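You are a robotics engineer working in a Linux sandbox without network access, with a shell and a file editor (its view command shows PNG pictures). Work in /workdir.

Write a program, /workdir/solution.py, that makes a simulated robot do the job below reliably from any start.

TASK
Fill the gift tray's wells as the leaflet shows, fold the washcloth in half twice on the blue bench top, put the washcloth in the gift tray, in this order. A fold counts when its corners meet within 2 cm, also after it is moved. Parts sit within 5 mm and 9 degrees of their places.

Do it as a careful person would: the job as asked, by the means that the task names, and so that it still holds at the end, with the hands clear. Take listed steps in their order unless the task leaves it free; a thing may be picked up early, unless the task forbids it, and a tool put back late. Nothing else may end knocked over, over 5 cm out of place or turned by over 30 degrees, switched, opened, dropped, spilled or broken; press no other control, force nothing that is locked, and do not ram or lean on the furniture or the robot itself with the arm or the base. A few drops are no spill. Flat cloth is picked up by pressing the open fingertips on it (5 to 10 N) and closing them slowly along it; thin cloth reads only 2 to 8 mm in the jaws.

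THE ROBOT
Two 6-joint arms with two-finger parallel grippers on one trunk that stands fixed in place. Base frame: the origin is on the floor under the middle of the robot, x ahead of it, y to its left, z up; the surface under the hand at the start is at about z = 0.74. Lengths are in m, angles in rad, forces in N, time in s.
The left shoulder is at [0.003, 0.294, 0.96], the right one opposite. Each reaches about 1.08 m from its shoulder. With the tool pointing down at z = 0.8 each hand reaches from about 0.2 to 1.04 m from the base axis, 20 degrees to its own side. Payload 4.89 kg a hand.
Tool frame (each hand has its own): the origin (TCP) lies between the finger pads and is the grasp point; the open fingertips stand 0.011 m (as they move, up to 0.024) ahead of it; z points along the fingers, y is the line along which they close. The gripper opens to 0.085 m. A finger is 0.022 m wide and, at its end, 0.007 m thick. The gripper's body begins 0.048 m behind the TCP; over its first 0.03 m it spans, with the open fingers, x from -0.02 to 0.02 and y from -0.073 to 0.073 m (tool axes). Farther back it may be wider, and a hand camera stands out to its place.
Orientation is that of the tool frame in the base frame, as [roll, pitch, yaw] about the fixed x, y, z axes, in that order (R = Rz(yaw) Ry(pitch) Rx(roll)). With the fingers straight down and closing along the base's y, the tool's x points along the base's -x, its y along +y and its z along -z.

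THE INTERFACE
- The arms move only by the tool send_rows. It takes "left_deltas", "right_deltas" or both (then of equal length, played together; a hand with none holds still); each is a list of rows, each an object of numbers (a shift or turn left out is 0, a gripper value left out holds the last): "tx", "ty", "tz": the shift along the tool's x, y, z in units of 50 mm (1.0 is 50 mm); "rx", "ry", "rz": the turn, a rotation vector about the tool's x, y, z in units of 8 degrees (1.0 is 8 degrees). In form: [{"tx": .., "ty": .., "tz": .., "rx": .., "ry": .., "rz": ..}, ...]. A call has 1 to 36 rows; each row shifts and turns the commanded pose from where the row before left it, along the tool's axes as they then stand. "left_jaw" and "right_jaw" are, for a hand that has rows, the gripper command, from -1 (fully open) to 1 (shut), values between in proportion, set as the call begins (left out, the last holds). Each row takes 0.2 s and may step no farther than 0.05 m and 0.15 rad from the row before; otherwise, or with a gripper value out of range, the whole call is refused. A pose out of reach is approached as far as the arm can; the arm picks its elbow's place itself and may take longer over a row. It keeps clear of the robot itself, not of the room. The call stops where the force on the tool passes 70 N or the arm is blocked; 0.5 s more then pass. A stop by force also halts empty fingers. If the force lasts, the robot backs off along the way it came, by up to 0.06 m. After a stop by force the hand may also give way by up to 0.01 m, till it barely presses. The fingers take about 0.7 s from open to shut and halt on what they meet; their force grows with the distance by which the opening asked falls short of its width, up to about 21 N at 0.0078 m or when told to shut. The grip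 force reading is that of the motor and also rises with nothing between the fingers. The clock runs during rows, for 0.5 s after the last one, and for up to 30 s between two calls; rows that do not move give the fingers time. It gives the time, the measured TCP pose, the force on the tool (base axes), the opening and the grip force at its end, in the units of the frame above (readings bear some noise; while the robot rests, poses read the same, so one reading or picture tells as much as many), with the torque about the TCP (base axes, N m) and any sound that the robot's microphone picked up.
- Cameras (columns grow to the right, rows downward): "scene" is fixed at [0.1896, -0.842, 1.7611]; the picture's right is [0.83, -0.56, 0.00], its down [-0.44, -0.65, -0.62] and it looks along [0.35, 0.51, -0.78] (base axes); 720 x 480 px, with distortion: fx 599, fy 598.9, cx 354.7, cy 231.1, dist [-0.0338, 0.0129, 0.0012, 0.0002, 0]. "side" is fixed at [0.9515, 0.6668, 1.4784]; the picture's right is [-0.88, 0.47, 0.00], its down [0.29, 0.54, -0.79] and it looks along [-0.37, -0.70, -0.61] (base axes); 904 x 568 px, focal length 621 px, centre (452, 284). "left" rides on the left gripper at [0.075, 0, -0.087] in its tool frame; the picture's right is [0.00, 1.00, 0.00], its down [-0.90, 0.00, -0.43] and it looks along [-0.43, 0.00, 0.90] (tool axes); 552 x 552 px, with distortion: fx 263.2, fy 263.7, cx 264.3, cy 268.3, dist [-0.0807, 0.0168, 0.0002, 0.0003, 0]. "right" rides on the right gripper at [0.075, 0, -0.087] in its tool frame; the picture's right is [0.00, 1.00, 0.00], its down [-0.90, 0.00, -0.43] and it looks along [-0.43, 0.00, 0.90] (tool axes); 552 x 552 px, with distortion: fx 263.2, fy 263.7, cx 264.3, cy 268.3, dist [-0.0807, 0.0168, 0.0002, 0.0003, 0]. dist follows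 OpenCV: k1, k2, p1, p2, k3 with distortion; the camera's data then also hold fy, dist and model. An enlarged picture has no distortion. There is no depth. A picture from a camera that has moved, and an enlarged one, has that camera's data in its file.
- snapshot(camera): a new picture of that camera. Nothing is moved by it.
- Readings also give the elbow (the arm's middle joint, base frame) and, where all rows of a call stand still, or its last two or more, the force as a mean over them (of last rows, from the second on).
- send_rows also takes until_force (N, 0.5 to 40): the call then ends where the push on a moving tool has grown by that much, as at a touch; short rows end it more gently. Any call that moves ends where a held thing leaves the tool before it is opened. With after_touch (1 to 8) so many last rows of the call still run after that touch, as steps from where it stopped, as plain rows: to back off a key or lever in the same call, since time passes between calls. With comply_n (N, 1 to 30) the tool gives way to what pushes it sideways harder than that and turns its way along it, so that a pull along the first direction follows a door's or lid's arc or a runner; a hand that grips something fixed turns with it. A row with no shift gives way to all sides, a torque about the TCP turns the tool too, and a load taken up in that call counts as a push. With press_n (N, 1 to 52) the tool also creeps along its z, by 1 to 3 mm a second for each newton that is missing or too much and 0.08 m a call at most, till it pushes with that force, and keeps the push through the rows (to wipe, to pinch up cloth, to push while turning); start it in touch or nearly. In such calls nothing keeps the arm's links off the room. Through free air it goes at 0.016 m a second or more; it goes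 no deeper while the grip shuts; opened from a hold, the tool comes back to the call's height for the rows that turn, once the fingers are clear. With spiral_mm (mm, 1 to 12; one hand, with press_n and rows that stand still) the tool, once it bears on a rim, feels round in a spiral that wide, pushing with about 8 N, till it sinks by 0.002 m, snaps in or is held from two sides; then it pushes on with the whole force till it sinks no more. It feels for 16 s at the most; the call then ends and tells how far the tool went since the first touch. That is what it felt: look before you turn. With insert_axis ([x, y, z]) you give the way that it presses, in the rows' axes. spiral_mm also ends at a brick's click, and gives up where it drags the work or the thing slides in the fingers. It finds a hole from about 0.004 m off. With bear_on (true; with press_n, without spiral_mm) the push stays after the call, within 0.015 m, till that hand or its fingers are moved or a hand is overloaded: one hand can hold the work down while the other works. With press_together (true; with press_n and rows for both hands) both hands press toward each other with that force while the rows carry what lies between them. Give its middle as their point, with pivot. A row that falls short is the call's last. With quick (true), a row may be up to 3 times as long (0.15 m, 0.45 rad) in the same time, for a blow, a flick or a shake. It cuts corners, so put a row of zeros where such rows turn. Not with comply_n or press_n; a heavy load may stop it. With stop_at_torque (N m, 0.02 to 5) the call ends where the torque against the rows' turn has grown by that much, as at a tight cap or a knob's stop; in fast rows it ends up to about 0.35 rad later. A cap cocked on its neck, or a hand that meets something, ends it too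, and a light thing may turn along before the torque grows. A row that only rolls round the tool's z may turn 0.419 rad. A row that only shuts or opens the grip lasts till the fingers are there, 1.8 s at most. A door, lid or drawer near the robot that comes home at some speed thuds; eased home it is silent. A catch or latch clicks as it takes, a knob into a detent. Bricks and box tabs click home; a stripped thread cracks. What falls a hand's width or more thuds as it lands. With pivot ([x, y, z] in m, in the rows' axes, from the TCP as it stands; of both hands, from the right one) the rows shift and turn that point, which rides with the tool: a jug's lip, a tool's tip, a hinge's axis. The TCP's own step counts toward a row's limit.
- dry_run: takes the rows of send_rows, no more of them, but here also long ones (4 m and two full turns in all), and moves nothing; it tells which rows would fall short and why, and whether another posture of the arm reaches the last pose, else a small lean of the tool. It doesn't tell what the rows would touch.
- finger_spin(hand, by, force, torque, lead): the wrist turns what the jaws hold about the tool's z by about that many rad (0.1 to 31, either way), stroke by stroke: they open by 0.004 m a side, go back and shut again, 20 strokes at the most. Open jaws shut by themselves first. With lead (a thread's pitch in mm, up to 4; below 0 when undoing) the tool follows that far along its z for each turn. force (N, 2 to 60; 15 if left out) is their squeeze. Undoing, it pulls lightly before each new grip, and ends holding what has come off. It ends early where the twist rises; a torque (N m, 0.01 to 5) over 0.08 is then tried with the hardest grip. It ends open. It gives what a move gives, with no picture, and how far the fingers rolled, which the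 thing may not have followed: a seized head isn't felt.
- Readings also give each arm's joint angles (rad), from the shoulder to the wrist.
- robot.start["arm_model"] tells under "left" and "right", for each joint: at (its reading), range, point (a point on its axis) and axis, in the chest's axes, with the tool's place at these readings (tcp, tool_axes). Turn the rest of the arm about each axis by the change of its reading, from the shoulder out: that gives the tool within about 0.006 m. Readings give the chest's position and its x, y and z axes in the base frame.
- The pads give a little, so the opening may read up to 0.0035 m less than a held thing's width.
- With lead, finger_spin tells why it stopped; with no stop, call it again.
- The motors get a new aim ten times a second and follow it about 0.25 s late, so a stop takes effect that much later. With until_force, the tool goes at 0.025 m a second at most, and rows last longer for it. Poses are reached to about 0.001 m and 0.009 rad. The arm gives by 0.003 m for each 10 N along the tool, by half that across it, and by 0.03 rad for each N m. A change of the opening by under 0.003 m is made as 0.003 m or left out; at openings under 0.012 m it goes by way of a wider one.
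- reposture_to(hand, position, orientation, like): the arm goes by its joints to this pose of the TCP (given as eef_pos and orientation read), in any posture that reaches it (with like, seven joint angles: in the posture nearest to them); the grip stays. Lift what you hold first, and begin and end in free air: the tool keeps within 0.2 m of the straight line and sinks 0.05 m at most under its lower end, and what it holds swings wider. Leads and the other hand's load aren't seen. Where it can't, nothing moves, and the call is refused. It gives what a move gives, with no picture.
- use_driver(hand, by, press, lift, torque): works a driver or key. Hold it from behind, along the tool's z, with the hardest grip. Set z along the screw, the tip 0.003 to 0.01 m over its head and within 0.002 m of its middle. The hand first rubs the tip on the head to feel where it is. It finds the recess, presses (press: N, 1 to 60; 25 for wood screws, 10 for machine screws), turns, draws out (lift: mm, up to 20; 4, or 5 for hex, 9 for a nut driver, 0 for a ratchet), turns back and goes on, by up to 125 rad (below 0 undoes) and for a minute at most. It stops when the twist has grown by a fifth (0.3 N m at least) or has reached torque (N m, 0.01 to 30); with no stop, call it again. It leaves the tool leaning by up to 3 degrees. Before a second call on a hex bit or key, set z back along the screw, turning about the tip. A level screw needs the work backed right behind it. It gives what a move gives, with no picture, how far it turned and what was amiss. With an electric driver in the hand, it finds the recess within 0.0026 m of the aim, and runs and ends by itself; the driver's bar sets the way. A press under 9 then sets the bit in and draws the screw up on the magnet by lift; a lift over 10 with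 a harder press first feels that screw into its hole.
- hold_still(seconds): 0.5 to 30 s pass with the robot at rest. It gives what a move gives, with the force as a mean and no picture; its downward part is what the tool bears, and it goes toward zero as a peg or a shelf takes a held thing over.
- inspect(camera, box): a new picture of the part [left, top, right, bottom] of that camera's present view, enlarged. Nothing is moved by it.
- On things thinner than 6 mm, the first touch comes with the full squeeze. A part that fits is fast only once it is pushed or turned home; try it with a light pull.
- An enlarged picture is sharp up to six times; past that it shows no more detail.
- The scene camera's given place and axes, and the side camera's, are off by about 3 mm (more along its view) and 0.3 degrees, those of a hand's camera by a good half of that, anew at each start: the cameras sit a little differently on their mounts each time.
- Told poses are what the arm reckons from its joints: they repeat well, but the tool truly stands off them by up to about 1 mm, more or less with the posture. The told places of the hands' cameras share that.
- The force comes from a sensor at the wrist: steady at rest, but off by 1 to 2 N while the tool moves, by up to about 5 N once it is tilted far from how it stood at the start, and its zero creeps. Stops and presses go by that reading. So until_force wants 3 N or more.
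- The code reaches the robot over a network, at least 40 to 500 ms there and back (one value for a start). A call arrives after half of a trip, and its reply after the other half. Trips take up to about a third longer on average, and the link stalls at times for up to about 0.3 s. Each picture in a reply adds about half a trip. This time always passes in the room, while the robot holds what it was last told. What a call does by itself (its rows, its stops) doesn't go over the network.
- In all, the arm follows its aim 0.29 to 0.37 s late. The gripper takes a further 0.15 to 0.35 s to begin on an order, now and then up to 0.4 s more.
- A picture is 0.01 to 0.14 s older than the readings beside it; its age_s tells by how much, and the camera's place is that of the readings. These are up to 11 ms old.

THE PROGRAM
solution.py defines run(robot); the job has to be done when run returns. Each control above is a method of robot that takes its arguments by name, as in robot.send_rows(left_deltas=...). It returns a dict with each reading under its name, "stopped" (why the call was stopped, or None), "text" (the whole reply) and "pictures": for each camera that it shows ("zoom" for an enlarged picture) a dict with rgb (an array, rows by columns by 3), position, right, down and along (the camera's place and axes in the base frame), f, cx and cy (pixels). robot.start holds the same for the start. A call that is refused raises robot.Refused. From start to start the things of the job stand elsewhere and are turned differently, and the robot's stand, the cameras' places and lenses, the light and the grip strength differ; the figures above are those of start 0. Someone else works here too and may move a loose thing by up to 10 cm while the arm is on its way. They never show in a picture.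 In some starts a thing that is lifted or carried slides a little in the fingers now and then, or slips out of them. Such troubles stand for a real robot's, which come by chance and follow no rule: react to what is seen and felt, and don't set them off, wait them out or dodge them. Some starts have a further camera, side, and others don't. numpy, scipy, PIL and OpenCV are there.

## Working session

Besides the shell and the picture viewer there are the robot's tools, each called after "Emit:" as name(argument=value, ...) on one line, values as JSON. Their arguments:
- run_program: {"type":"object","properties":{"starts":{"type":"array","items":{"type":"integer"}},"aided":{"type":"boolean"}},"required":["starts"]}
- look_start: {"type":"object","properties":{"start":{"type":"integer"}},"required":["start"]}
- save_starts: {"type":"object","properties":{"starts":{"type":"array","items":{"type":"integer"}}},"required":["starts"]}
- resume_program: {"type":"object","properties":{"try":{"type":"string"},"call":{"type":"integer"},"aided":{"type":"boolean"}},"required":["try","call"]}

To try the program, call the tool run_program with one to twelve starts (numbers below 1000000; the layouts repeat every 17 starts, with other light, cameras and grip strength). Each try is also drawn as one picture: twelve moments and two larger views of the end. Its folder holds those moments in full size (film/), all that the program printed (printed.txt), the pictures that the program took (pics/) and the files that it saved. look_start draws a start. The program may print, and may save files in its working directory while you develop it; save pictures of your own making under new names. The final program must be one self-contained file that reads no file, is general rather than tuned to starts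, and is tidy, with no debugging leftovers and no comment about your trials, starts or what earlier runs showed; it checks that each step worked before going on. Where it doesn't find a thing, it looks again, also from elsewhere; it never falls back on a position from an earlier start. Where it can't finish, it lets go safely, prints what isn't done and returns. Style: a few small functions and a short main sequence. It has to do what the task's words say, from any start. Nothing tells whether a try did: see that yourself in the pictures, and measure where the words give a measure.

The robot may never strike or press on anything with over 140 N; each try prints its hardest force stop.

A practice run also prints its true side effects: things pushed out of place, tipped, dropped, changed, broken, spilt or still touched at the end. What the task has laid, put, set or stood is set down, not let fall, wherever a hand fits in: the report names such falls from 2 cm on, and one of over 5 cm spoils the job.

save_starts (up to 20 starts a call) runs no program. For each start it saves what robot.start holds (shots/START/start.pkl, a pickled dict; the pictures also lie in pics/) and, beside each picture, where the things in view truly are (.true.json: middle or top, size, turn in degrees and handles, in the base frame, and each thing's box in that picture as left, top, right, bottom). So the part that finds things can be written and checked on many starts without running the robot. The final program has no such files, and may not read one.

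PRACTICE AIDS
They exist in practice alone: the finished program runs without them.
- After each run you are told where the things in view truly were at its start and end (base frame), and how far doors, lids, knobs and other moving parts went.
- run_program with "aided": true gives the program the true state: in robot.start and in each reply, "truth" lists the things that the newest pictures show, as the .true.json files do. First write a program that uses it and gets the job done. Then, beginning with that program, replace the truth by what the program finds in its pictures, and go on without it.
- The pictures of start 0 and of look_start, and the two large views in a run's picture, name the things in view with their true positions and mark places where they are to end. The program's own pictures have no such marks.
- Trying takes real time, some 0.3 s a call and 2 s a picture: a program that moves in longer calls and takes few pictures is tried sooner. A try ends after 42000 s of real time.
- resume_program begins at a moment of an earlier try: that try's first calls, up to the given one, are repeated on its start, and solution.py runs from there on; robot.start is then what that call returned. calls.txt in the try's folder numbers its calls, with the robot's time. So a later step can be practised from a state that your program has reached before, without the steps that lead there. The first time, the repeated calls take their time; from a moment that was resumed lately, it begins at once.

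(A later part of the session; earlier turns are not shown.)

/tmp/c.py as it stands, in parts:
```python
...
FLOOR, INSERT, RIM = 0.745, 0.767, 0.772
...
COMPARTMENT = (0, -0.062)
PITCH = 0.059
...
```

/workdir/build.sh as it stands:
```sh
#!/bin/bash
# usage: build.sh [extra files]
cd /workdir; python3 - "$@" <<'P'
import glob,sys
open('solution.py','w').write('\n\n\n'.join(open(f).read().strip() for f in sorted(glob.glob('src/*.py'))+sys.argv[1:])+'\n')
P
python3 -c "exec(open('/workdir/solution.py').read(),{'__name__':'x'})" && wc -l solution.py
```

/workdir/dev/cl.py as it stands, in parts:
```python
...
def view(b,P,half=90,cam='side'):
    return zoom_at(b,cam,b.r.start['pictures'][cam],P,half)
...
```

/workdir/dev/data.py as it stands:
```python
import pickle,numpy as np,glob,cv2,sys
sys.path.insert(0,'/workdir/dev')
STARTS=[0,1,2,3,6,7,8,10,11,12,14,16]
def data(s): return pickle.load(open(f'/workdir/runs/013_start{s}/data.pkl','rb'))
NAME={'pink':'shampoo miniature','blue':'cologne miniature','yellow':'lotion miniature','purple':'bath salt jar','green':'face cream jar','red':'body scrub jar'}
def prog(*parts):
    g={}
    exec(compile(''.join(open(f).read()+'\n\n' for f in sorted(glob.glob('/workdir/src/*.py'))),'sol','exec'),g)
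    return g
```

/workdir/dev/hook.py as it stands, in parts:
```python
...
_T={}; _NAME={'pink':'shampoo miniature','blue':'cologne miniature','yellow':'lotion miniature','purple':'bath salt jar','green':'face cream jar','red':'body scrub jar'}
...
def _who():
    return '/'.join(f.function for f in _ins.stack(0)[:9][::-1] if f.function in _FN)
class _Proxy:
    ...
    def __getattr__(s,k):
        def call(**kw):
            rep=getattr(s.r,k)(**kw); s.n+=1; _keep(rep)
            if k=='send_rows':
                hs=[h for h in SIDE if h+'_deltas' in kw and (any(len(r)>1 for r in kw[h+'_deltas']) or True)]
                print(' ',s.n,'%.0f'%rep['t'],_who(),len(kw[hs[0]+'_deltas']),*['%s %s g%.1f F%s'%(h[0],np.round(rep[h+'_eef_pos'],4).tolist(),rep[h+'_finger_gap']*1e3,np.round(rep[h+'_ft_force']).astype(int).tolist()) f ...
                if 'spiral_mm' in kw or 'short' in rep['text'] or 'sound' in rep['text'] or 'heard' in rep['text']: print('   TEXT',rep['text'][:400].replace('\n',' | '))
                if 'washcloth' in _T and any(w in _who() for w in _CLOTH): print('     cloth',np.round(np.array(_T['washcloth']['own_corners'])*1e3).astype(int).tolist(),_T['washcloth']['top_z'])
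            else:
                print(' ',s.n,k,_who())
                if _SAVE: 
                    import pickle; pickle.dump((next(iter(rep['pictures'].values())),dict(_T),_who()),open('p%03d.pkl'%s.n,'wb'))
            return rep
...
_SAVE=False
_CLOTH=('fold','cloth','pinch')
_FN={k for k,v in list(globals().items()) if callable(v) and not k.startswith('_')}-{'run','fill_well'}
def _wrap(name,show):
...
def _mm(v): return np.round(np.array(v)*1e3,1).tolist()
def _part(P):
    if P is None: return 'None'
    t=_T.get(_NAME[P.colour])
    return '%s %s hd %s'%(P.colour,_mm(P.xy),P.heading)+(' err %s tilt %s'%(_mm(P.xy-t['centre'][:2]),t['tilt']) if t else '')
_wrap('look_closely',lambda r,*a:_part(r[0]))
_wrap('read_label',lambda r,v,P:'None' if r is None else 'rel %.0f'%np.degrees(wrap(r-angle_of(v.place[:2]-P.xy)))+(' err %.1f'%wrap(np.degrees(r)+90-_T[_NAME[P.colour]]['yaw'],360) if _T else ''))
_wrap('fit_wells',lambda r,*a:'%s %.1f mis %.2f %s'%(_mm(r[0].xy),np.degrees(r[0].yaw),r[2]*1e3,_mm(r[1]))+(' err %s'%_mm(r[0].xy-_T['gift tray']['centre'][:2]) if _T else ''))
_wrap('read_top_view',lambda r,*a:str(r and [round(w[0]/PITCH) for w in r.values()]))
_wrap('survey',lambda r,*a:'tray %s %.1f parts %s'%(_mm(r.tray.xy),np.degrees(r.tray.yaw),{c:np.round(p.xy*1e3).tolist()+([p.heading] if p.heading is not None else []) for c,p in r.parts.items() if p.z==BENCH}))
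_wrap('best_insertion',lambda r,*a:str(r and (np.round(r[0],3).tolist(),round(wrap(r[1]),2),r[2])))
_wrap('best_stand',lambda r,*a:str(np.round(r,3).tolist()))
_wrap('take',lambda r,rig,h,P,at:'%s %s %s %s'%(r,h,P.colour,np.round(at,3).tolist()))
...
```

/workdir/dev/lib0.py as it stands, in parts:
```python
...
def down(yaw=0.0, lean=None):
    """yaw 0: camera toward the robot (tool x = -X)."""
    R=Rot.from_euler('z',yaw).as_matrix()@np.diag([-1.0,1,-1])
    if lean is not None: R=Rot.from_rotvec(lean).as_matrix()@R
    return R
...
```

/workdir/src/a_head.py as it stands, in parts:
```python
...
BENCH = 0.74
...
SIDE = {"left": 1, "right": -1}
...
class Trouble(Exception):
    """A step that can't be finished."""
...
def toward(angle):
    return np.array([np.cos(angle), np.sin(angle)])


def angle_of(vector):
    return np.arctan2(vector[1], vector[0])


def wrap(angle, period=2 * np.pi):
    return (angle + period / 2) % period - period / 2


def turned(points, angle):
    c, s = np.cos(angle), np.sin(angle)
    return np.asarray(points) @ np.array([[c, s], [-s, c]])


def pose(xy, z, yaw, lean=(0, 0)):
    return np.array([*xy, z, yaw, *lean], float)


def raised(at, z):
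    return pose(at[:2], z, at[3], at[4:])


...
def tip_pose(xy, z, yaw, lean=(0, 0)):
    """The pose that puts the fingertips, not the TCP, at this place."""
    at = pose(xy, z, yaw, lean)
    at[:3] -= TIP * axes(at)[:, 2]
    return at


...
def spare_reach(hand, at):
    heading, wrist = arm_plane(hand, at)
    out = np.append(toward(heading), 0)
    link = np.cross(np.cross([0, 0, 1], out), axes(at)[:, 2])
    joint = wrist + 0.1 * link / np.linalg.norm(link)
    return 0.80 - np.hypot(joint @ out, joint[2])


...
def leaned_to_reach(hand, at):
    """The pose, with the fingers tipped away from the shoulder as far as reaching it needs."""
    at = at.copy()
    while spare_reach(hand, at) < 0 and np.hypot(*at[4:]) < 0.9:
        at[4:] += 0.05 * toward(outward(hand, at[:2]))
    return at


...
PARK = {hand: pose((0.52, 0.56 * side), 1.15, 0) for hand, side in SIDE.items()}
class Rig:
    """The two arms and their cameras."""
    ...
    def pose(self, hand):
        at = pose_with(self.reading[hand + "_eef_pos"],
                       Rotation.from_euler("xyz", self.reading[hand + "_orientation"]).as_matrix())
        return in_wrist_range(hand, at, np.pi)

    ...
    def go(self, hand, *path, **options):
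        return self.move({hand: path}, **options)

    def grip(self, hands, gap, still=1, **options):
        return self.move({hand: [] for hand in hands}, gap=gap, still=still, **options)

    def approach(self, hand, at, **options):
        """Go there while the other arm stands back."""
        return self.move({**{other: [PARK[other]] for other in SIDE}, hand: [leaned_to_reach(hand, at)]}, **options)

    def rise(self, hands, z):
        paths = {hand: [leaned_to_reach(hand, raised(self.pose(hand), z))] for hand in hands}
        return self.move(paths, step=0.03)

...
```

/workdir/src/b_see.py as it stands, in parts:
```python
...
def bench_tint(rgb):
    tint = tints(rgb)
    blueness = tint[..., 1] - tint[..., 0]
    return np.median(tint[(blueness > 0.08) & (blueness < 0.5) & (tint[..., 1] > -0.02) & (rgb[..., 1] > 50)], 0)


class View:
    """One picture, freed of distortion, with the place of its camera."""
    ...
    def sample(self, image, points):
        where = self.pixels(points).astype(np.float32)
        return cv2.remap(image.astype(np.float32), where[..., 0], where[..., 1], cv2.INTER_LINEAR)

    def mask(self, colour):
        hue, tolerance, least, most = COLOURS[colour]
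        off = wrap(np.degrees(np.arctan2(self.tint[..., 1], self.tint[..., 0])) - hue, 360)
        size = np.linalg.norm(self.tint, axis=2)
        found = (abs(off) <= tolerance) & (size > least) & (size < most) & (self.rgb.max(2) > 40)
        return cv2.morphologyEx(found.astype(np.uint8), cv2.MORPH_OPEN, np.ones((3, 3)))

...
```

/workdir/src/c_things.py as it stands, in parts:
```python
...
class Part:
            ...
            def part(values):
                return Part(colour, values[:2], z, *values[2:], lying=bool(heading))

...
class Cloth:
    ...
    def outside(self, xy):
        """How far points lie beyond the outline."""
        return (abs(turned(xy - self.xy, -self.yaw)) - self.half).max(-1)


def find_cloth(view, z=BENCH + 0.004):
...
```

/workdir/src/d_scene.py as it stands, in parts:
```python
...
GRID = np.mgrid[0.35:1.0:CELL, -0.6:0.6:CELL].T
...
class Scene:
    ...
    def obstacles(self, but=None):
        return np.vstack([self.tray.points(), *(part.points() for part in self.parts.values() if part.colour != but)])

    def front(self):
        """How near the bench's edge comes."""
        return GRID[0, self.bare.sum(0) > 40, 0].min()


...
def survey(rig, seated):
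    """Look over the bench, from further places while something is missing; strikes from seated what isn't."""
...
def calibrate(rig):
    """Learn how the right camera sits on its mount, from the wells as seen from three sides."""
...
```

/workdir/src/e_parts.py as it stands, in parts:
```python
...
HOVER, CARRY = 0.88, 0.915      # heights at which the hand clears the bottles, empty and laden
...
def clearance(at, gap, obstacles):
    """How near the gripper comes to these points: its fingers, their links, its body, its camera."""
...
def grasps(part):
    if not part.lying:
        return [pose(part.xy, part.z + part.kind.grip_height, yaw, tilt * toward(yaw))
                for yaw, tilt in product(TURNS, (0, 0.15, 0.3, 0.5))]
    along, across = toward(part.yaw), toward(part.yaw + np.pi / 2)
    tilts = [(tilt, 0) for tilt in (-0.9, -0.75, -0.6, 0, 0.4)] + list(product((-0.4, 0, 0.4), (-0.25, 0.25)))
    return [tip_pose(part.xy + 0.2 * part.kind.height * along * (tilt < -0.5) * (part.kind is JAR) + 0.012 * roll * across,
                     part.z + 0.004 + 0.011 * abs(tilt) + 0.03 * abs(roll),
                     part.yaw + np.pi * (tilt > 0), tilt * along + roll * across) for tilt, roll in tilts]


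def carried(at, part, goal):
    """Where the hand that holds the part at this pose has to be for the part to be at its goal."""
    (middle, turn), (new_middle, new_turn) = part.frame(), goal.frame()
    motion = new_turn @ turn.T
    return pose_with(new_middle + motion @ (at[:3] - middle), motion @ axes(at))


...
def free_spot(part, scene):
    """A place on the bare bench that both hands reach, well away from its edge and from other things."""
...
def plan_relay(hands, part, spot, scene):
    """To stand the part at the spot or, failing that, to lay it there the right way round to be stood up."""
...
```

```bash
cd /workdir; python3 - <<'E'
s=open('src/e_parts.py').read()
i=s.index('    tilts = [(tilt, 0)'); j=s.index('def carried')
s=s[:i]+'''    tilts = [(-0.9, 0), (-0.75, 0), *product((-0.4, 0, 0.4), (-0.25, 0, 0.25))]
    return [tip_pose(part.xy + 0.012 * roll * across, part.z + 0.004 + 0.011 * abs(tilt) + 0.03 * abs(roll),
                     part.yaw + np.pi * (tilt > 0), tilt * along + roll * across) for tilt, roll in tilts]


'''+s[j:]
open('src/e_parts.py','w').write(s)
E
cat > src/f_cloth.py <<'E'
# ---------------------------------------------------------------- folding

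def measure_cloth(rig, near):
    """The cloth's outline as seen from right above, looked for at this place first."""
    for _ in range(4):
        rig.approach("right", pose(near + [0.02, 0], 1.08, 0))
        cloth = find_cloth(rig.look("right"))
        if cloth and np.linalg.norm(cloth.xy - near) < 0.03:
            return cloth
        near = (cloth or survey(rig, {}).cloth).xy
    raise Trouble("can't make out the washcloth")


def lies_as_measured(view, cloth):
    spots = GRID[abs(cloth.outside(GRID)) < 0.03]
    points = np.column_stack([spots, np.full(len(spots), BENCH + 0.005)])[None]
    on_cloth, on_bench = (view.sample(view.mask(colour), points)[0] > 0.5 for colour in ("cloth", "bench"))
    beyond = cloth.outside(spots)
    wrong = on_cloth & (beyond > 0.008) | on_bench & (beyond < -0.008)
    return wrong.sum() < 0.04 * (on_cloth | on_bench).sum()


def touch_down(rig, cloth, places, gap, force):
    """Press the open fingertips on the cloth, unless it has been moved meanwhile."""
    parked = {hand: [at] for hand, at in PARK.items()}
    rig.move({**parked, **{hand: [leaned_to_reach(hand, raised(at, CARRY))] for hand, at in places.items()}}, gap=gap)
    rig.move({hand: [raised(at, 0.83), at] for hand, at in places.items()}, step=0.03)
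    if not lies_as_measured(rig.look("right"), cloth):
        rig.rise(places, CARRY)
        return False
    rig.grip(places, gap, still=5, press_n=force)
    return True


def let_go(rig, hands, gap):
    """Open step by step while pressing, which spreads a pinch out again."""
    for opening in np.linspace(gap, 0.03, int(gap / 0.02))[::-1]:
        rig.grip(hands, opening, still=2, press_n=7)
    rig.rise(hands, CARRY)


def pinch(rig, cloth, places, gap, force, least):
    """Gather the cloth between the fingers; tells whether each hand holds at least this much."""
    if not touch_down(rig, cloth, places, gap, force):
        return False
    for opening in np.linspace(gap, 0, int(gap / 0.018) + 2)[1:]:
        rig.grip(places, opening, still=2, press_n=force)
    if all(rig.gap(hand) > least for hand in places):
        return True
    let_go(rig, places, gap)
    return False


def swing_over(rig, ends, height, gap):
    """Carry a pinched edge over in an arc, with the fingers turning toward the crease, and lay it down."""
    def arc(hand, share, z, lean):
        at = starts[hand]
        way = ends[hand] - at[:2]
        return tip_pose(at[:2] + share * way, BENCH + z, at[3], -lean * toward(angle_of(way)))

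    starts = {hand: rig.pose(hand) for hand in ends}
    over = [(0.05, 0.033, 0), (0.25, 0.82 * height, 0.1), (0.52, height, 0.3), (0.79, 0.73 * height, 0.5)]
    rig.move({hand: [arc(hand, *stage) for stage in over] for hand in ends}, step=0.02)
    rig.look("right")
    rig.move({hand: [arc(hand, 1, 0.026, 0.6)] for hand in ends}, step=0.015)
    rig.grip(ends, gap)
    rig.move({hand: [arc(hand, 1.27, 0.055, 0.6), arc(hand, 1.27, 0.15, 0.3)] for hand in ends}, step=0.03)


def far_edge_grips(cloth):
    depth, width = cloth.half
    return {hand: pose(cloth.at(depth - 0.014, side * (width - 0.03)), 0.772, cloth.yaw - side * np.pi / 2)
            for hand, side in SIDE.items()}


def bring_cloth_near(rig, scene):
    """Slide the flat cloth toward the robot and square it, till both hands reach its far corners."""
    cloth = scene.cloth
    for _ in range(4):
        cloth = measure_cloth(rig, cloth.xy)
        grips = far_edge_grips(cloth)
        if all(spare_reach(hand, at) > 0 and clearance(at, 0.03, scene.obstacles()) > 0.015 for hand, at in grips.items()):
            return cloth
        goal = replace(cloth, xy=np.array([max(scene.front() + 0.02, min(cloth.xy[0] - 0.16, 0.56)) + 0.14, 0.02]), yaw=0)
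        starts, ends = ({hand: pose(where.at(-0.07, side * 0.1), 0.772, where.yaw - side * np.pi / 2)
                         for hand, side in SIDE.items()} for where in (cloth, goal))
        if touch_down(rig, cloth, starts, 0.03, 5):
            rig.move({hand: [raised(at, rig.pose(hand)[2])] for hand, at in ends.items()}, step=0.006, press_n=5)
            rig.rise(SIDE, CARRY)
            cloth = goal
    raise Trouble("can't bring the washcloth within reach")


def fold_toward_robot(rig, cloth):
    for _ in range(3):
        if pinch(rig, cloth, far_edge_grips(cloth), 0.03, 7, 0.002):
            depth, width = cloth.half
            ends = {hand: cloth.at(0.035 - depth, side * (width - 0.03) - 0.008) for hand, side in SIDE.items()}
            swing_over(rig, ends, 0.088, 0.03)
            return measure_cloth(rig, cloth.at(-0.06, 0))
        cloth = measure_cloth(rig, cloth.xy)
    raise Trouble("can't pinch the washcloth's far edge")


def fold_to_the_right(rig, cloth):
    for _ in range(3):
        depth, width = cloth.half
        if pinch(rig, cloth, {"right": pose(cloth.at(0.05 - depth, width - 0.028), 0.776, cloth.yaw)}, 0.05, 10, 0.005):
            swing_over(rig, {"right": cloth.at(0.05 - depth, 0.06 - width)}, 0.068, 0.05)
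            return measure_cloth(rig, cloth.at(0, -0.05))
        cloth = measure_cloth(rig, cloth.xy)
    raise Trouble("can't pinch the washcloth's left end")


def lay_in_tray(rig, cloth, tray):
    """Pinch all four layers at the open edge, let the rest hang, and lay it down from its far end."""
    gap, inset, hanging = 0.065, 0.043, 0.073
    for force in (10, 13, 16):
        depth, width = cloth.half
        spot, back = cloth.at(0.035 - depth, inset - width), toward(cloth.yaw + np.pi / 2)
        if pinch(rig, cloth, {"right": tip_pose(spot, 0.76, cloth.yaw, 0.1 * back)}, gap, force, 0.0155):
            break
        cloth = measure_cloth(rig, cloth.xy)
    else:
        raise Trouble("can't pinch all layers of the washcloth")
    rig.go("right", *(pose(spot + share * hanging * back, 0.78 + z, cloth.yaw)
                      for share, z in ((0.2, 0.6 * hanging), (0.6, hanging), (0.7, 0.2))), step=0.025)

    def laying(yaw):
        back = toward(yaw + np.pi / 2)
        end = tray.at(COMPARTMENT) + turned((0.035 - depth, inset - 0.064), yaw)
        return [tip_pose(end + share * hanging * back, FLOOR + z, yaw, -lean * back) for share, z, lean in (
            (1.1, 0.21, 0.25), (1.1, hanging + 0.02, 0.25), (0.6, 0.55 * hanging + 0.02, 0.5),
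            (0.2, 0.053, 0.5), (0, 0.048, 0.5), (0, 0.03, 0.4), (0, 0.02, 0))]

    path = max((laying(tray.yaw + turn) for turn in (-np.pi / 2, np.pi / 2)),
               key=lambda path: min(min(spare_reach("right", at), 0.01) - 0.003 * abs(wrap(at[3])) for at in path))
    rig.go("right", leaned_to_reach("right", path[0]), step=0.035)
    rig.go("right", *path[1:5], step=0.015)
    rig.go("right", *path[5:], step=0.008)
    rig.grip(["right"], None, still=4, press_n=7)
    let_go(rig, ["right"], gap)
    return measure_cloth(rig, tray.at(COMPARTMENT))
E
cat > src/z_main.py <<'E'
def run(robot):
    rig = Rig(robot)
    try:
        calibrate(rig)
        seated = fill_wells(rig, read_leaflet(rig))
        cloth = bring_cloth_near(rig, survey(rig, seated))
        cloth = fold_to_the_right(rig, fold_toward_robot(rig, cloth))
        lay_in_tray(rig, cloth, survey(rig, seated).tray)
    except (Trouble, robot.Refused) as trouble:
        print("Not done:", trouble)
    rig.move({hand: [at] for hand, at in PARK.items()})
E
cat > dev/clothonly.py <<'E'
def fill_wells(rig, wells): return {}
def read_leaflet(rig): return {}
E
python3 - <<'E'
s=open('/workdir/dev/hook.py').read()
s=s.replace("hd %s'%(P.colour,_mm(P.xy),P.heading)","z%.3f %s'%(P.colour,_mm(P.xy),P.z,'LYING %.2f'%P.yaw if P.lying else '')")
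s=s.replace("_wrap('read_label',lambda r,v,P:'None' if r is None else 'rel %.0f'%np.degrees(wrap(r-angle_of(v.place[:2]-P.xy)))+(' err %.1f'%wrap(np.degrees(r)+90","_wrap('read_label',lambda r,v,P:'%s rel %.0f'%(r[1],np.degrees(wrap(r[0]-angle_of(v.place[:2]-P.xy))))+(' err %.1f'%wrap(np.degrees(r[0])+90")
s=s.replace("round(w[0]/PITCH)","round(w[0]/.059)")
s=s.replace("+([p.heading] if p.heading is not None else []) for c,p in r.parts.items() if p.z==BENCH}","+(['LY%.1f'%p.yaw] if p.lying else [])+([p.z] if p.z!=BENCH else []) for c,p in r.parts.items() if c not in a[1]}")
s=s.replace("_wrap('best_insertion',lambda r,*a:str(r and (np.round(r[0],3).tolist(),round(wrap(r[1]),2),r[2])))\n_wrap('best_stand',lambda r,*a:str(np.round(r,3).tolist()))","_wrap('plan_carry',lambda r,h,P,*a:str(r and (r[0],np.round(r[1],3).tolist(),np.round(carried(r[1],P,r[2]),3).tolist())))\n_wrap('sits_right',lambda r,*a:str(r))\n_wrap('lies_as_measured',lambda r,*a:str(r))\n_wrap('pinch',lambda r,rig,c,pl,*a:'%s %s'%(r,_mm([rig.gap(h) for h in pl])))")
s=s.replace("_CLOTH=('fold','cloth','pinch')","_CLOTH=('fold','cloth','pinch','lay_in')")
s=s.replace("if _SAVE: ","if any(w in _who() for w in _CLOTH): ")
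s=s.replace("if 'spiral_mm' in kw or 'short' in rep['text'] or 'sound' in rep['text'] or 'heard' in rep['text']: print('   TEXT',rep['text'][:400].replace('\\n',' | '))","for l in rep['text'].split('\\n'):\n                    if not l.startswith(('left_','right_','t:','chest','truth','stopped')) and l.strip(): print('   TEXT',l[:200])")
s=s.replace("print('     cloth',np.round(np.array(_T['washcloth']['own_corners'])*1e3).astype(int).tolist(),_T['washcloth']['top_z'])","_C=np.array(_T['washcloth']['own_corners']); print('     cloth',np.round(_C*1e3).astype(int).tolist(),_T['washcloth']['top_z'],'S %.0f'%(np.linalg.norm((_C[:,None]-_C)[...,:2],axis=2).max()*1e3))")
open('/workdir/dev/hook.py','w').write(s)
E
./build.sh dev/clothonly.py dev/hook.py
cd dev; cat > t6.py <<'E'
from data import *
import time
g=prog(); globals().update(g)
class R:
    def __init__(s,D): s.D=D
    def move(s,*a,**k): pass
    def look(s,h):
        p=s.D[h=='right'][2]; return View(p,np.zeros(6),bench_tint(p['rgb']))
for s in STARTS:
    D=data(s); t0=time.time(); sc=survey(R(D),{}); t1=time.time()
    T=D[-1][3]; out=[]
    for c,P in sc.parts.items():
        sp=free_spot(P,sc); h,at,goal=plan_relay(SIDE,P,sp,sc)
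        out.append('%s %s t%.2f%s (%.2f %.2f)'%(c[:2],h[0],np.hypot(*at[4:]),'L'*goal.lying,*sp))
    print(s,'%.3f %.3f'%(sc.front(),T['blue bench top_top']['top'][0]-.34),*out,'%.1f %.1f'%(t1-t0,time.time()-t1))
E
python3 t6.py
```

```text
986 solution.py
0 0.430 0.390 pi l t0.00 (0.61 0.26) bl l t0.75 (0.60 0.22) ye r t0.00 (0.60 0.22) pu r t0.00 (0.60 0.22) gr l t0.00 (0.61 0.23) re r t0.00 (0.61 0.18) 0.4 4.2
1 0.480 0.490 pi l t0.00 (0.77 0.09) bl l t0.00 (0.77 0.09) ye r t0.00 (0.77 0.09) pu r t0.00 (0.77 0.09) gr r t0.00 (0.77 0.09) re l t0.00 (0.77 0.09) 0.4 3.8
2 0.485 0.490 pi l t0.15 (0.66 0.13) bl l t0.00 (0.66 0.13) ye l t0.00 (0.66 0.13) pu r t0.00 (0.66 0.13) gr l t0.00 (0.70 0.14) re l t0.00 (0.66 0.13) 0.3 4.1
3 0.530 0.540 pi l t0.00 (0.66 -0.20) bl l t0.00 (0.66 -0.20) ye r t0.00 (0.66 -0.20) pu l t0.00 (0.66 -0.20) gr l t0.00 (0.66 -0.20) re l t0.00 (0.66 -0.20) 0.3 3.5
6 0.580 0.590 pi l t0.00 (0.74 0.13) bl l t0.00 (0.72 0.16) ye l t0.00 (0.72 0.16) pu l t0.00 (0.72 0.16) gr l t0.00 (0.72 0.16) re r t0.00 (0.71 0.10) 0.3 3.3
7 0.580 0.590 pi l t0.00 (0.76 -0.12) bl l t0.00 (0.76 -0.12) ye l t0.00 (0.76 -0.12) pu l t0.00 (0.76 -0.12) gr l t0.00 (0.76 -0.12) re l t0.00 (0.76 -0.12) 0.3 3.2
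8 0.485 0.490 pi l t0.00 (0.76 0.12) bl r t0.00 (0.76 0.12) ye r t0.00 (0.73 0.11) pu r t0.00 (0.76 0.12) gr l t0.00 (0.76 0.12) re r t0.00 (0.76 0.12) 0.4 4.0
10 0.430 0.390 pi l t0.00 (0.58 0.18) bl l t0.00 (0.58 0.18) ye l t0.00 (0.58 0.18) pu l t0.00 (0.58 0.18) gr l t0.00 (0.58 0.18) re r t0.00 (0.61 0.20) 0.4 4.0
11 0.530 0.540 pi l t0.00 (0.73 -0.14) bl l t0.00 (0.73 -0.14) ye l t0.00 (0.73 -0.14) pu l t0.00 (0.73 -0.14) gr l t0.00 (0.73 -0.14) re l t0.00 (0.73 -0.14) 0.4 3.7
12 0.435 0.440 pi l t0.00 (0.63 -0.24) bl l t0.00 (0.63 -0.24) ye l t0.00 (0.63 -0.24) pu r t0.00 (0.66 0.21) gr l t0.00 (0.63 -0.24) re l t0.00 (0.63 -0.24) 0.4 4.7
14 0.530 0.540 pi l t0.00 (0.67 -0.21) bl l t0.00 (0.67 -0.21) ye l t0.15 (0.67 -0.21) pu l t0.00 (0.67 -0.21) gr r t0.00 (0.67 -0.21) re l t0.00 (0.67 -0.21) 0.3 3.9
16 0.530 0.540 pi l t0.00 (0.70 -0.18) bl l t0.00 (0.70 -0.18) ye l t0.00 (0.70 -0.18) pu l t0.00 (0.70 -0.18) gr l t0.00 (0.70 -0.18) re l t0.00 (0.70 -0.18) 0.4 3.6
```

Emit:
run_program(starts=[1,2,3,4,8,10,11,15], aided=true)

```text
start 1: the program ran to its end; ended at 109 s after 64 calls; force stops 0; side effects: none; picture: runs/015_start1/film.png
truly, at the start (base frame, m): gift tray middle [0.78, -0.505, 0.756], turned -100.0 degrees; shampoo miniature middle [0.709, 0.177, 0.784], turned 104.0 degrees; cologne miniature middle [0.691, 0.349, 0.784], turned -42.0 degrees; lotion miniature middle [0.584, 0.061, 0.784], turned -156.0 degrees; bath salt jar middle [0.656, 0.1, 0.766], turned -91.0 degrees; face cream jar middle [0.538, 0.153, 0.766], turned -90.0 degrees; body scrub jar middle [0.904, 0.225, 0.766], turned 43.0 degrees; washcloth middle [0.71, -0.12, 0.743], its own corners [[0.546, -0.015, 0.743], [0.604, -0.284,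 0.743], [0.876, -0.227, 0.743], [0.819, 0.045, 0.744]], 100% lying open; blue bench top top [0.83, -0.15, 0.74], turned 90.0 degrees; gift tray top [0.719, -0.494, 0.745], turned -100.0 degrees
truly, at the end (base frame, m): gift tray middle [0.78, -0.505, 0.756], turned -100.0 degrees; shampoo miniature middle [0.709, 0.177, 0.784], turned 104.0 degrees; cologne miniature middle [0.691, 0.349, 0.784], turned -42.0 degrees; lotion miniature middle [0.584, 0.061, 0.784], turned -156.0 degrees; bath salt jar middle [0.656, 0.1, 0.766], turned -91.0 degrees; face cream jar middle [0.538, 0.153, 0.766], turned -90.0 degrees; body scrub jar middle [0.904, 0.225, 0.766], turned 43.0 degrees; washcloth middle [0.709, -0.507, 0.759], its own corners [[0.649, -0.554, 0.771], [0.651, -0.57, 0.748], [0.643, -0.568, 0.753], [0.643, -0.568, 0.759]], 25% lying open; blue bench top top [0.83, -0.15, 0.74], turned 90.0 degrees; gift tray top [0.719, -0.494, 0.745], turned -100.0 degrees

start 2: the program ran to its end; ended at 92 s after 45 calls; force stops 0; side effects: none; picture: runs/015_start2/film.png
truly, at the start (base frame, m): gift tray middle [0.778, -0.476, 0.756], turned 66.0 degrees; shampoo miniature middle [0.955, 0.212, 0.784], turned 68.0 degrees; cologne miniature middle [0.854, 0.271, 0.784], turned -150.0 degrees; lotion miniature middle [0.699, 0.347, 0.784], turned -135.0 degrees; bath salt jar middle [0.549, 0.309, 0.766], turned 131.0 degrees; face cream jar middle [0.774, 0.167, 0.766], turned 0.0 degrees; body scrub jar middle [0.627, 0.411, 0.766], turned -1.0 degrees; washcloth middle [0.773, -0.045, 0.743], its own corners [[0.606, 0.054, 0.743], [0.673, -0.212, 0.743], [0.943, -0.146, 0.743], [0.876, 0.124, 0.744]], 100% lying open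; blue bench top top [0.83, -0.05, 0.74], turned 90.0 degrees; gift tray top [0.836, -0.501, 0.745], turned 66.0 degrees
truly, at the end (base frame, m): gift tray middle [0.778, -0.476, 0.756], turned 66.0 degrees; shampoo miniature middle [0.955, 0.212, 0.784], turned 68.0 degrees; cologne miniature middle [0.854, 0.271, 0.784], turned -150.0 degrees; lotion miniature middle [0.699, 0.347, 0.784], turned -135.0 degrees; bath salt jar middle [0.549, 0.309, 0.766], turned 131.0 degrees; face cream jar middle [0.774, 0.167, 0.766], turned 0.0 degrees; body scrub jar middle [0.627, 0.411, 0.766], turned -1.0 degrees; washcloth middle [0.644, 0.02, 0.743], its own corners [[0.503, 0.157, 0.743], [0.506, -0.118, 0.743], [0.783, -0.119, 0.743], [0.776, 0.146, 0.768]], 100% lying open; blue bench top top [0.83, -0.05, 0.74], turned 90.0 degrees; gift tray top [0.836, -0.501, 0.745], turned 66.0 degrees

start 3: the program ran to its end; ended at 145 s after 70 calls; force stops 0; side effects: none; picture: runs/015_start3/film.png
truly, at the start (base frame, m): gift tray middle [0.762, -0.426, 0.756], turned 42.0 degrees; shampoo miniature middle [0.946, 0.25, 0.784], turned 91.0 degrees; cologne miniature middle [0.695, 0.367, 0.784], turned -143.0 degrees; lotion miniature middle [0.68, 0.201, 0.784], turned 59.0 degrees; bath salt jar middle [0.617, 0.42, 0.766], turned 10.0 degrees; face cream jar middle [0.741, 0.289, 0.766], turned -21.0 degrees; body scrub jar middle [0.883, 0.451, 0.766], turned 89.0 degrees; washcloth middle [0.746, 0.0, 0.743], its own corners [[0.593, 0.12, 0.743], [0.626, -0.153, 0.743], [0.901, -0.121, 0.743], [0.869, 0.154, 0.744]], 100% lying open; blue bench top top [0.88, 0.0, 0.74], turned 90.0 degrees; gift tray top [0.804, -0.472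, 0.745], turned 42.0 degrees
truly, at the end (base frame, m): gift tray middle [0.762, -0.426, 0.756], turned 42.0 degrees; shampoo miniature middle [0.946, 0.25, 0.784], turned 91.0 degrees; cologne miniature middle [0.695, 0.367, 0.784], turned -143.0 degrees; lotion miniature middle [0.68, 0.201, 0.784], turned 59.0 degrees; bath salt jar middle [0.617, 0.42, 0.766], turned 10.0 degrees; face cream jar middle [0.741, 0.289, 0.766], turned -21.0 degrees; body scrub jar middle [0.883, 0.451, 0.766], turned 89.0 degrees; washcloth middle [0.794, -0.471, 0.757], its own corners [[0.717, -0.463, 0.767], [0.699, -0.475, 0.748], [0.702, -0.475, 0.758], [0.704, -0.477, 0.765]], 26% lying open; blue bench top top [0.88, 0.0, 0.74], turned 90.0 degrees; gift tray top [0.804, -0.472, 0.745], turned 42.0 degrees

start 4: the program ran to its end; ended at 124 s after 64 calls; force stops 0; side effects: none; picture: runs/015_start4/film.png
truly, at the start (base frame, m): gift tray middle [0.747, -0.436, 0.756], turned -83.0 degrees; shampoo miniature middle [0.529, 0.3, 0.784], turned -137.0 degrees; cologne miniature middle [0.714, 0.325, 0.784], turned 45.0 degrees; lotion miniature middle [0.569, 0.429, 0.784], turned -84.0 degrees; bath salt jar middle [0.608, 0.309, 0.766], turned -20.0 degrees; face cream jar middle [0.708, 0.516, 0.766], turned -34.0 degrees; body scrub jar middle [0.579, 0.492, 0.766], turned -85.0 degrees; washcloth middle [0.697, 0.028, 0.743], its own corners [[0.564, 0.171, 0.743], [0.554, -0.104, 0.743], [0.832, -0.116, 0.743], [0.843, 0.162, 0.744]], 100% lying open; blue bench top top [0.83, 0.05, 0.74], turned 90.0 degrees; gift tray top [0.685, -0.443, 0.745], turned -83.0 degrees
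truly, at the end (base frame, m): gift tray middle [0.747, -0.436, 0.756], turned -83.0 degrees; shampoo miniature middle [0.529, 0.3, 0.784], turned -137.0 degrees; cologne miniature middle [0.714, 0.325, 0.784], turned 45.0 degrees; lotion miniature middle [0.569, 0.429, 0.784], turned -84.0 degrees; bath salt jar middle [0.608, 0.309, 0.766], turned -20.0 degrees; face cream jar middle [0.708, 0.516, 0.766], turned -34.0 degrees; body scrub jar middle [0.579, 0.492, 0.766], turned -85.0 degrees; washcloth middle [0.679, -0.445, 0.757], its own corners [[0.623, -0.495, 0.767], [0.623, -0.518, 0.748], [0.622, -0.518, 0.759], [0.625, -0.515, 0.764]], 26% lying open; blue bench top top [0.83, 0.05, 0.74], turned 90.0 degrees; gift tray top [0.684, -0.443, 0.745], turned -83.0 degrees

start 8: the program ran to its end; ended at 172 s after 84 calls; force stops 0; side effects: none; picture: runs/015_start8/film.png
truly, at the start (base frame, m): gift tray middle [0.706, -0.44, 0.756], turned -43.0 degrees; shampoo miniature middle [0.738, 0.401, 0.784], turned 89.0 degrees; cologne miniature middle [0.535, 0.064, 0.784], turned 117.0 degrees; lotion miniature middle [0.666, 0.13, 0.784], turned -119.0 degrees; bath salt jar middle [0.575, 0.144, 0.766], turned -24.0 degrees; face cream jar middle [0.71, 0.213, 0.766], turned 80.0 degrees; body scrub jar middle [0.568, 0.243, 0.766], turned -158.0 degrees; washcloth middle [0.711, -0.096, 0.743], its own corners [[0.534, -0.012, 0.743], [0.626, -0.271, 0.743], [0.888, -0.181, 0.743], [0.797, 0.082, 0.744]], 100% lying open; blue bench top top [0.83, -0.1, 0.74], turned 90.0 degrees; gift tray top [0.664, -0.485, 0.745], turned -43.0 degrees
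truly, at the end (base frame, m): gift tray middle [0.706, -0.44, 0.756], turned -43.0 degrees; shampoo miniature middle [0.738, 0.401, 0.784], turned 89.0 degrees; cologne miniature middle [0.535, 0.064, 0.784], turned 117.0 degrees; lotion miniature middle [0.666, 0.13, 0.784], turned -119.0 degrees; bath salt jar middle [0.575, 0.144, 0.766], turned -24.0 degrees; face cream jar middle [0.71, 0.213, 0.766], turned 80.0 degrees; body scrub jar middle [0.568, 0.243, 0.766], turned -158.0 degrees; washcloth middle [0.658, -0.488, 0.758], its own corners [[0.644, -0.565, 0.773], [0.655, -0.579, 0.748], [0.65, -0.575, 0.756], [0.659, -0.577, 0.759]], 26% lying open; blue bench top top [0.83, -0.1, 0.74], turned 90.0 degrees; gift tray top [0.664, -0.485, 0.745], turned -43.0 degrees

start 10: the program ran to its end; ended at 102 s after 63 calls; force stops 0; side effects: none; picture: runs/015_start10/film.png
truly, at the start (base frame, m): gift tray middle [0.587, -0.38, 0.756], turned -8.0 degrees; shampoo miniature middle [0.877, 0.333, 0.784], turned -30.0 degrees; cologne miniature middle [0.728, 0.356, 0.784], turned -122.0 degrees; lotion miniature middle [0.518, 0.384, 0.784], turned 87.0 degrees; bath salt jar middle [0.816, 0.424, 0.766], turned -155.0 degrees; face cream jar middle [0.683, 0.494, 0.766], turned 22.0 degrees; body scrub jar middle [0.673, 0.246, 0.766], turned -43.0 degrees; washcloth middle [0.598, -0.007, 0.743], its own corners [[0.433, 0.096, 0.743], [0.495, -0.172, 0.743], [0.766, -0.111, 0.743], [0.704, 0.16, 0.744]], 100% lying open; blue bench top top [0.73, 0.0, 0.74], turned 90.0 degrees; gift tray top [0.578, -0.442, 0.745], turned -8.0 degrees; leaflet middle [0.883, 0.017, 0.873], turned -89.0 degrees
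truly, at the end (base frame, m): gift tray middle [0.587, -0.38, 0.756], turned -8.0 degrees; shampoo miniature middle [0.877, 0.333, 0.784], turned -30.0 degrees; cologne miniature middle [0.728, 0.356, 0.784], turned -122.0 degrees; lotion miniature middle [0.518, 0.384, 0.784], turned 87.0 degrees; bath salt jar middle [0.816, 0.424, 0.766], turned -155.0 degrees; face cream jar middle [0.683, 0.494, 0.766], turned 22.0 degrees; body scrub jar middle [0.673, 0.246, 0.766], turned -43.0 degrees; washcloth middle [0.545, -0.088, 0.752], its own corners [[0.499, -0.159, 0.764], [0.491, -0.165, 0.743], [0.494, -0.172, 0.753], [0.496, -0.168, 0.758]], 27% lying open; blue bench top top [0.73, 0.0, 0.74], turned 90.0 degrees; gift tray top [0.578, -0.442, 0.745], turned -8.0 degrees

start 11: the program ran to its end; ended at 97 s after 63 calls; force stops 0; side effects: none; picture: runs/015_start11/film.png
truly, at the start (base frame, m): gift tray middle [0.814, -0.359, 0.756], turned -53.0 degrees; shampoo miniature middle [0.696, 0.26, 0.784], turned -87.0 degrees; cologne miniature middle [0.802, 0.494, 0.784], turned 107.0 degrees; lotion miniature middle [0.642, 0.313, 0.784], turned 68.0 degrees; bath salt jar middle [0.851, 0.314, 0.766], turned -19.0 degrees; face cream jar middle [0.774, 0.28, 0.766], turned 162.0 degrees; body scrub jar middle [0.886, 0.389, 0.766], turned 17.0 degrees; washcloth middle [0.713, 0.058, 0.743], its own corners [[0.559, 0.177, 0.743], [0.593, -0.096, 0.743], [0.869, -0.063, 0.743], [0.836, 0.213, 0.744]], 100% lying open; blue bench top top [0.88, 0.05, 0.74], turned 90.0 degrees; gift tray top [0.765, -0.397, 0.745], turned -53.0 degrees
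truly, at the end (base frame, m): gift tray middle [0.814, -0.359, 0.756], turned -53.0 degrees; shampoo miniature middle [0.696, 0.26, 0.784], turned -87.0 degrees; cologne miniature middle [0.802, 0.494, 0.784], turned 107.0 degrees; lotion miniature middle [0.642, 0.313, 0.784], turned 68.0 degrees; bath salt jar middle [0.851, 0.314, 0.766], turned -19.0 degrees; face cream jar middle [0.774, 0.28, 0.766], turned 162.0 degrees; body scrub jar middle [0.886, 0.389, 0.766], turned 17.0 degrees; washcloth middle [0.656, -0.017, 0.752], its own corners [[0.606, -0.085, 0.764], [0.598, -0.09, 0.743], [0.6, -0.097, 0.753], [0.602, -0.097, 0.759]], 27% lying open; blue bench top top [0.88, 0.05, 0.74], turned 90.0 degrees; gift tray top [0.765, -0.397, 0.745], turned -53.0 degrees

start 15: the program ran to its end; ended at 118 s after 64 calls; force stops 0; side effects: none; picture: runs/015_start15/film.png
truly, at the start (base frame, m): gift tray middle [0.805, -0.43, 0.756], turned 172.0 degrees; shampoo miniature middle [0.689, 0.249, 0.784], turned -13.0 degrees; cologne miniature middle [0.76, 0.185, 0.784], turned -43.0 degrees; lotion miniature middle [0.72, 0.352, 0.784], turned -45.0 degrees; bath salt jar middle [0.59, 0.273, 0.766], turned -119.0 degrees; face cream jar middle [0.944, 0.354, 0.766], turned 53.0 degrees; body scrub jar middle [0.634, 0.34, 0.766], turned -2.0 degrees; washcloth middle [0.76, -0.02, 0.743], its own corners [[0.596, 0.085, 0.743], [0.654, -0.184, 0.743], [0.926, -0.127, 0.743], [0.869, 0.145, 0.744]], 100% lying open; blue bench top top [0.88, -0.05, 0.74], turned 90.0 degrees; gift tray top [0.814, -0.368, 0.745], turned 172.0 degrees
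truly, at the end (base frame, m): gift tray middle [0.805, -0.43, 0.756], turned 172.0 degrees; shampoo miniature middle [0.689, 0.249, 0.784], turned -13.0 degrees; cologne miniature middle [0.76, 0.185, 0.784], turned -43.0 degrees; lotion miniature middle [0.72, 0.352, 0.784], turned -45.0 degrees; bath salt jar middle [0.59, 0.273, 0.766], turned -119.0 degrees; face cream jar middle [0.944, 0.354, 0.766], turned 53.0 degrees; body scrub jar middle [0.634, 0.34, 0.766], turned -2.0 degrees; washcloth middle [0.808, -0.377, 0.76], its own corners [[0.846, -0.442, 0.767], [0.866, -0.447, 0.748], [0.859, -0.444, 0.755], [0.86, -0.447, 0.761]], 24% lying open; blue bench top top [0.88, -0.05, 0.74], turned 90.0 degrees; gift tray top [0.814, -0.368, 0.745], turned 172.0 degrees
```

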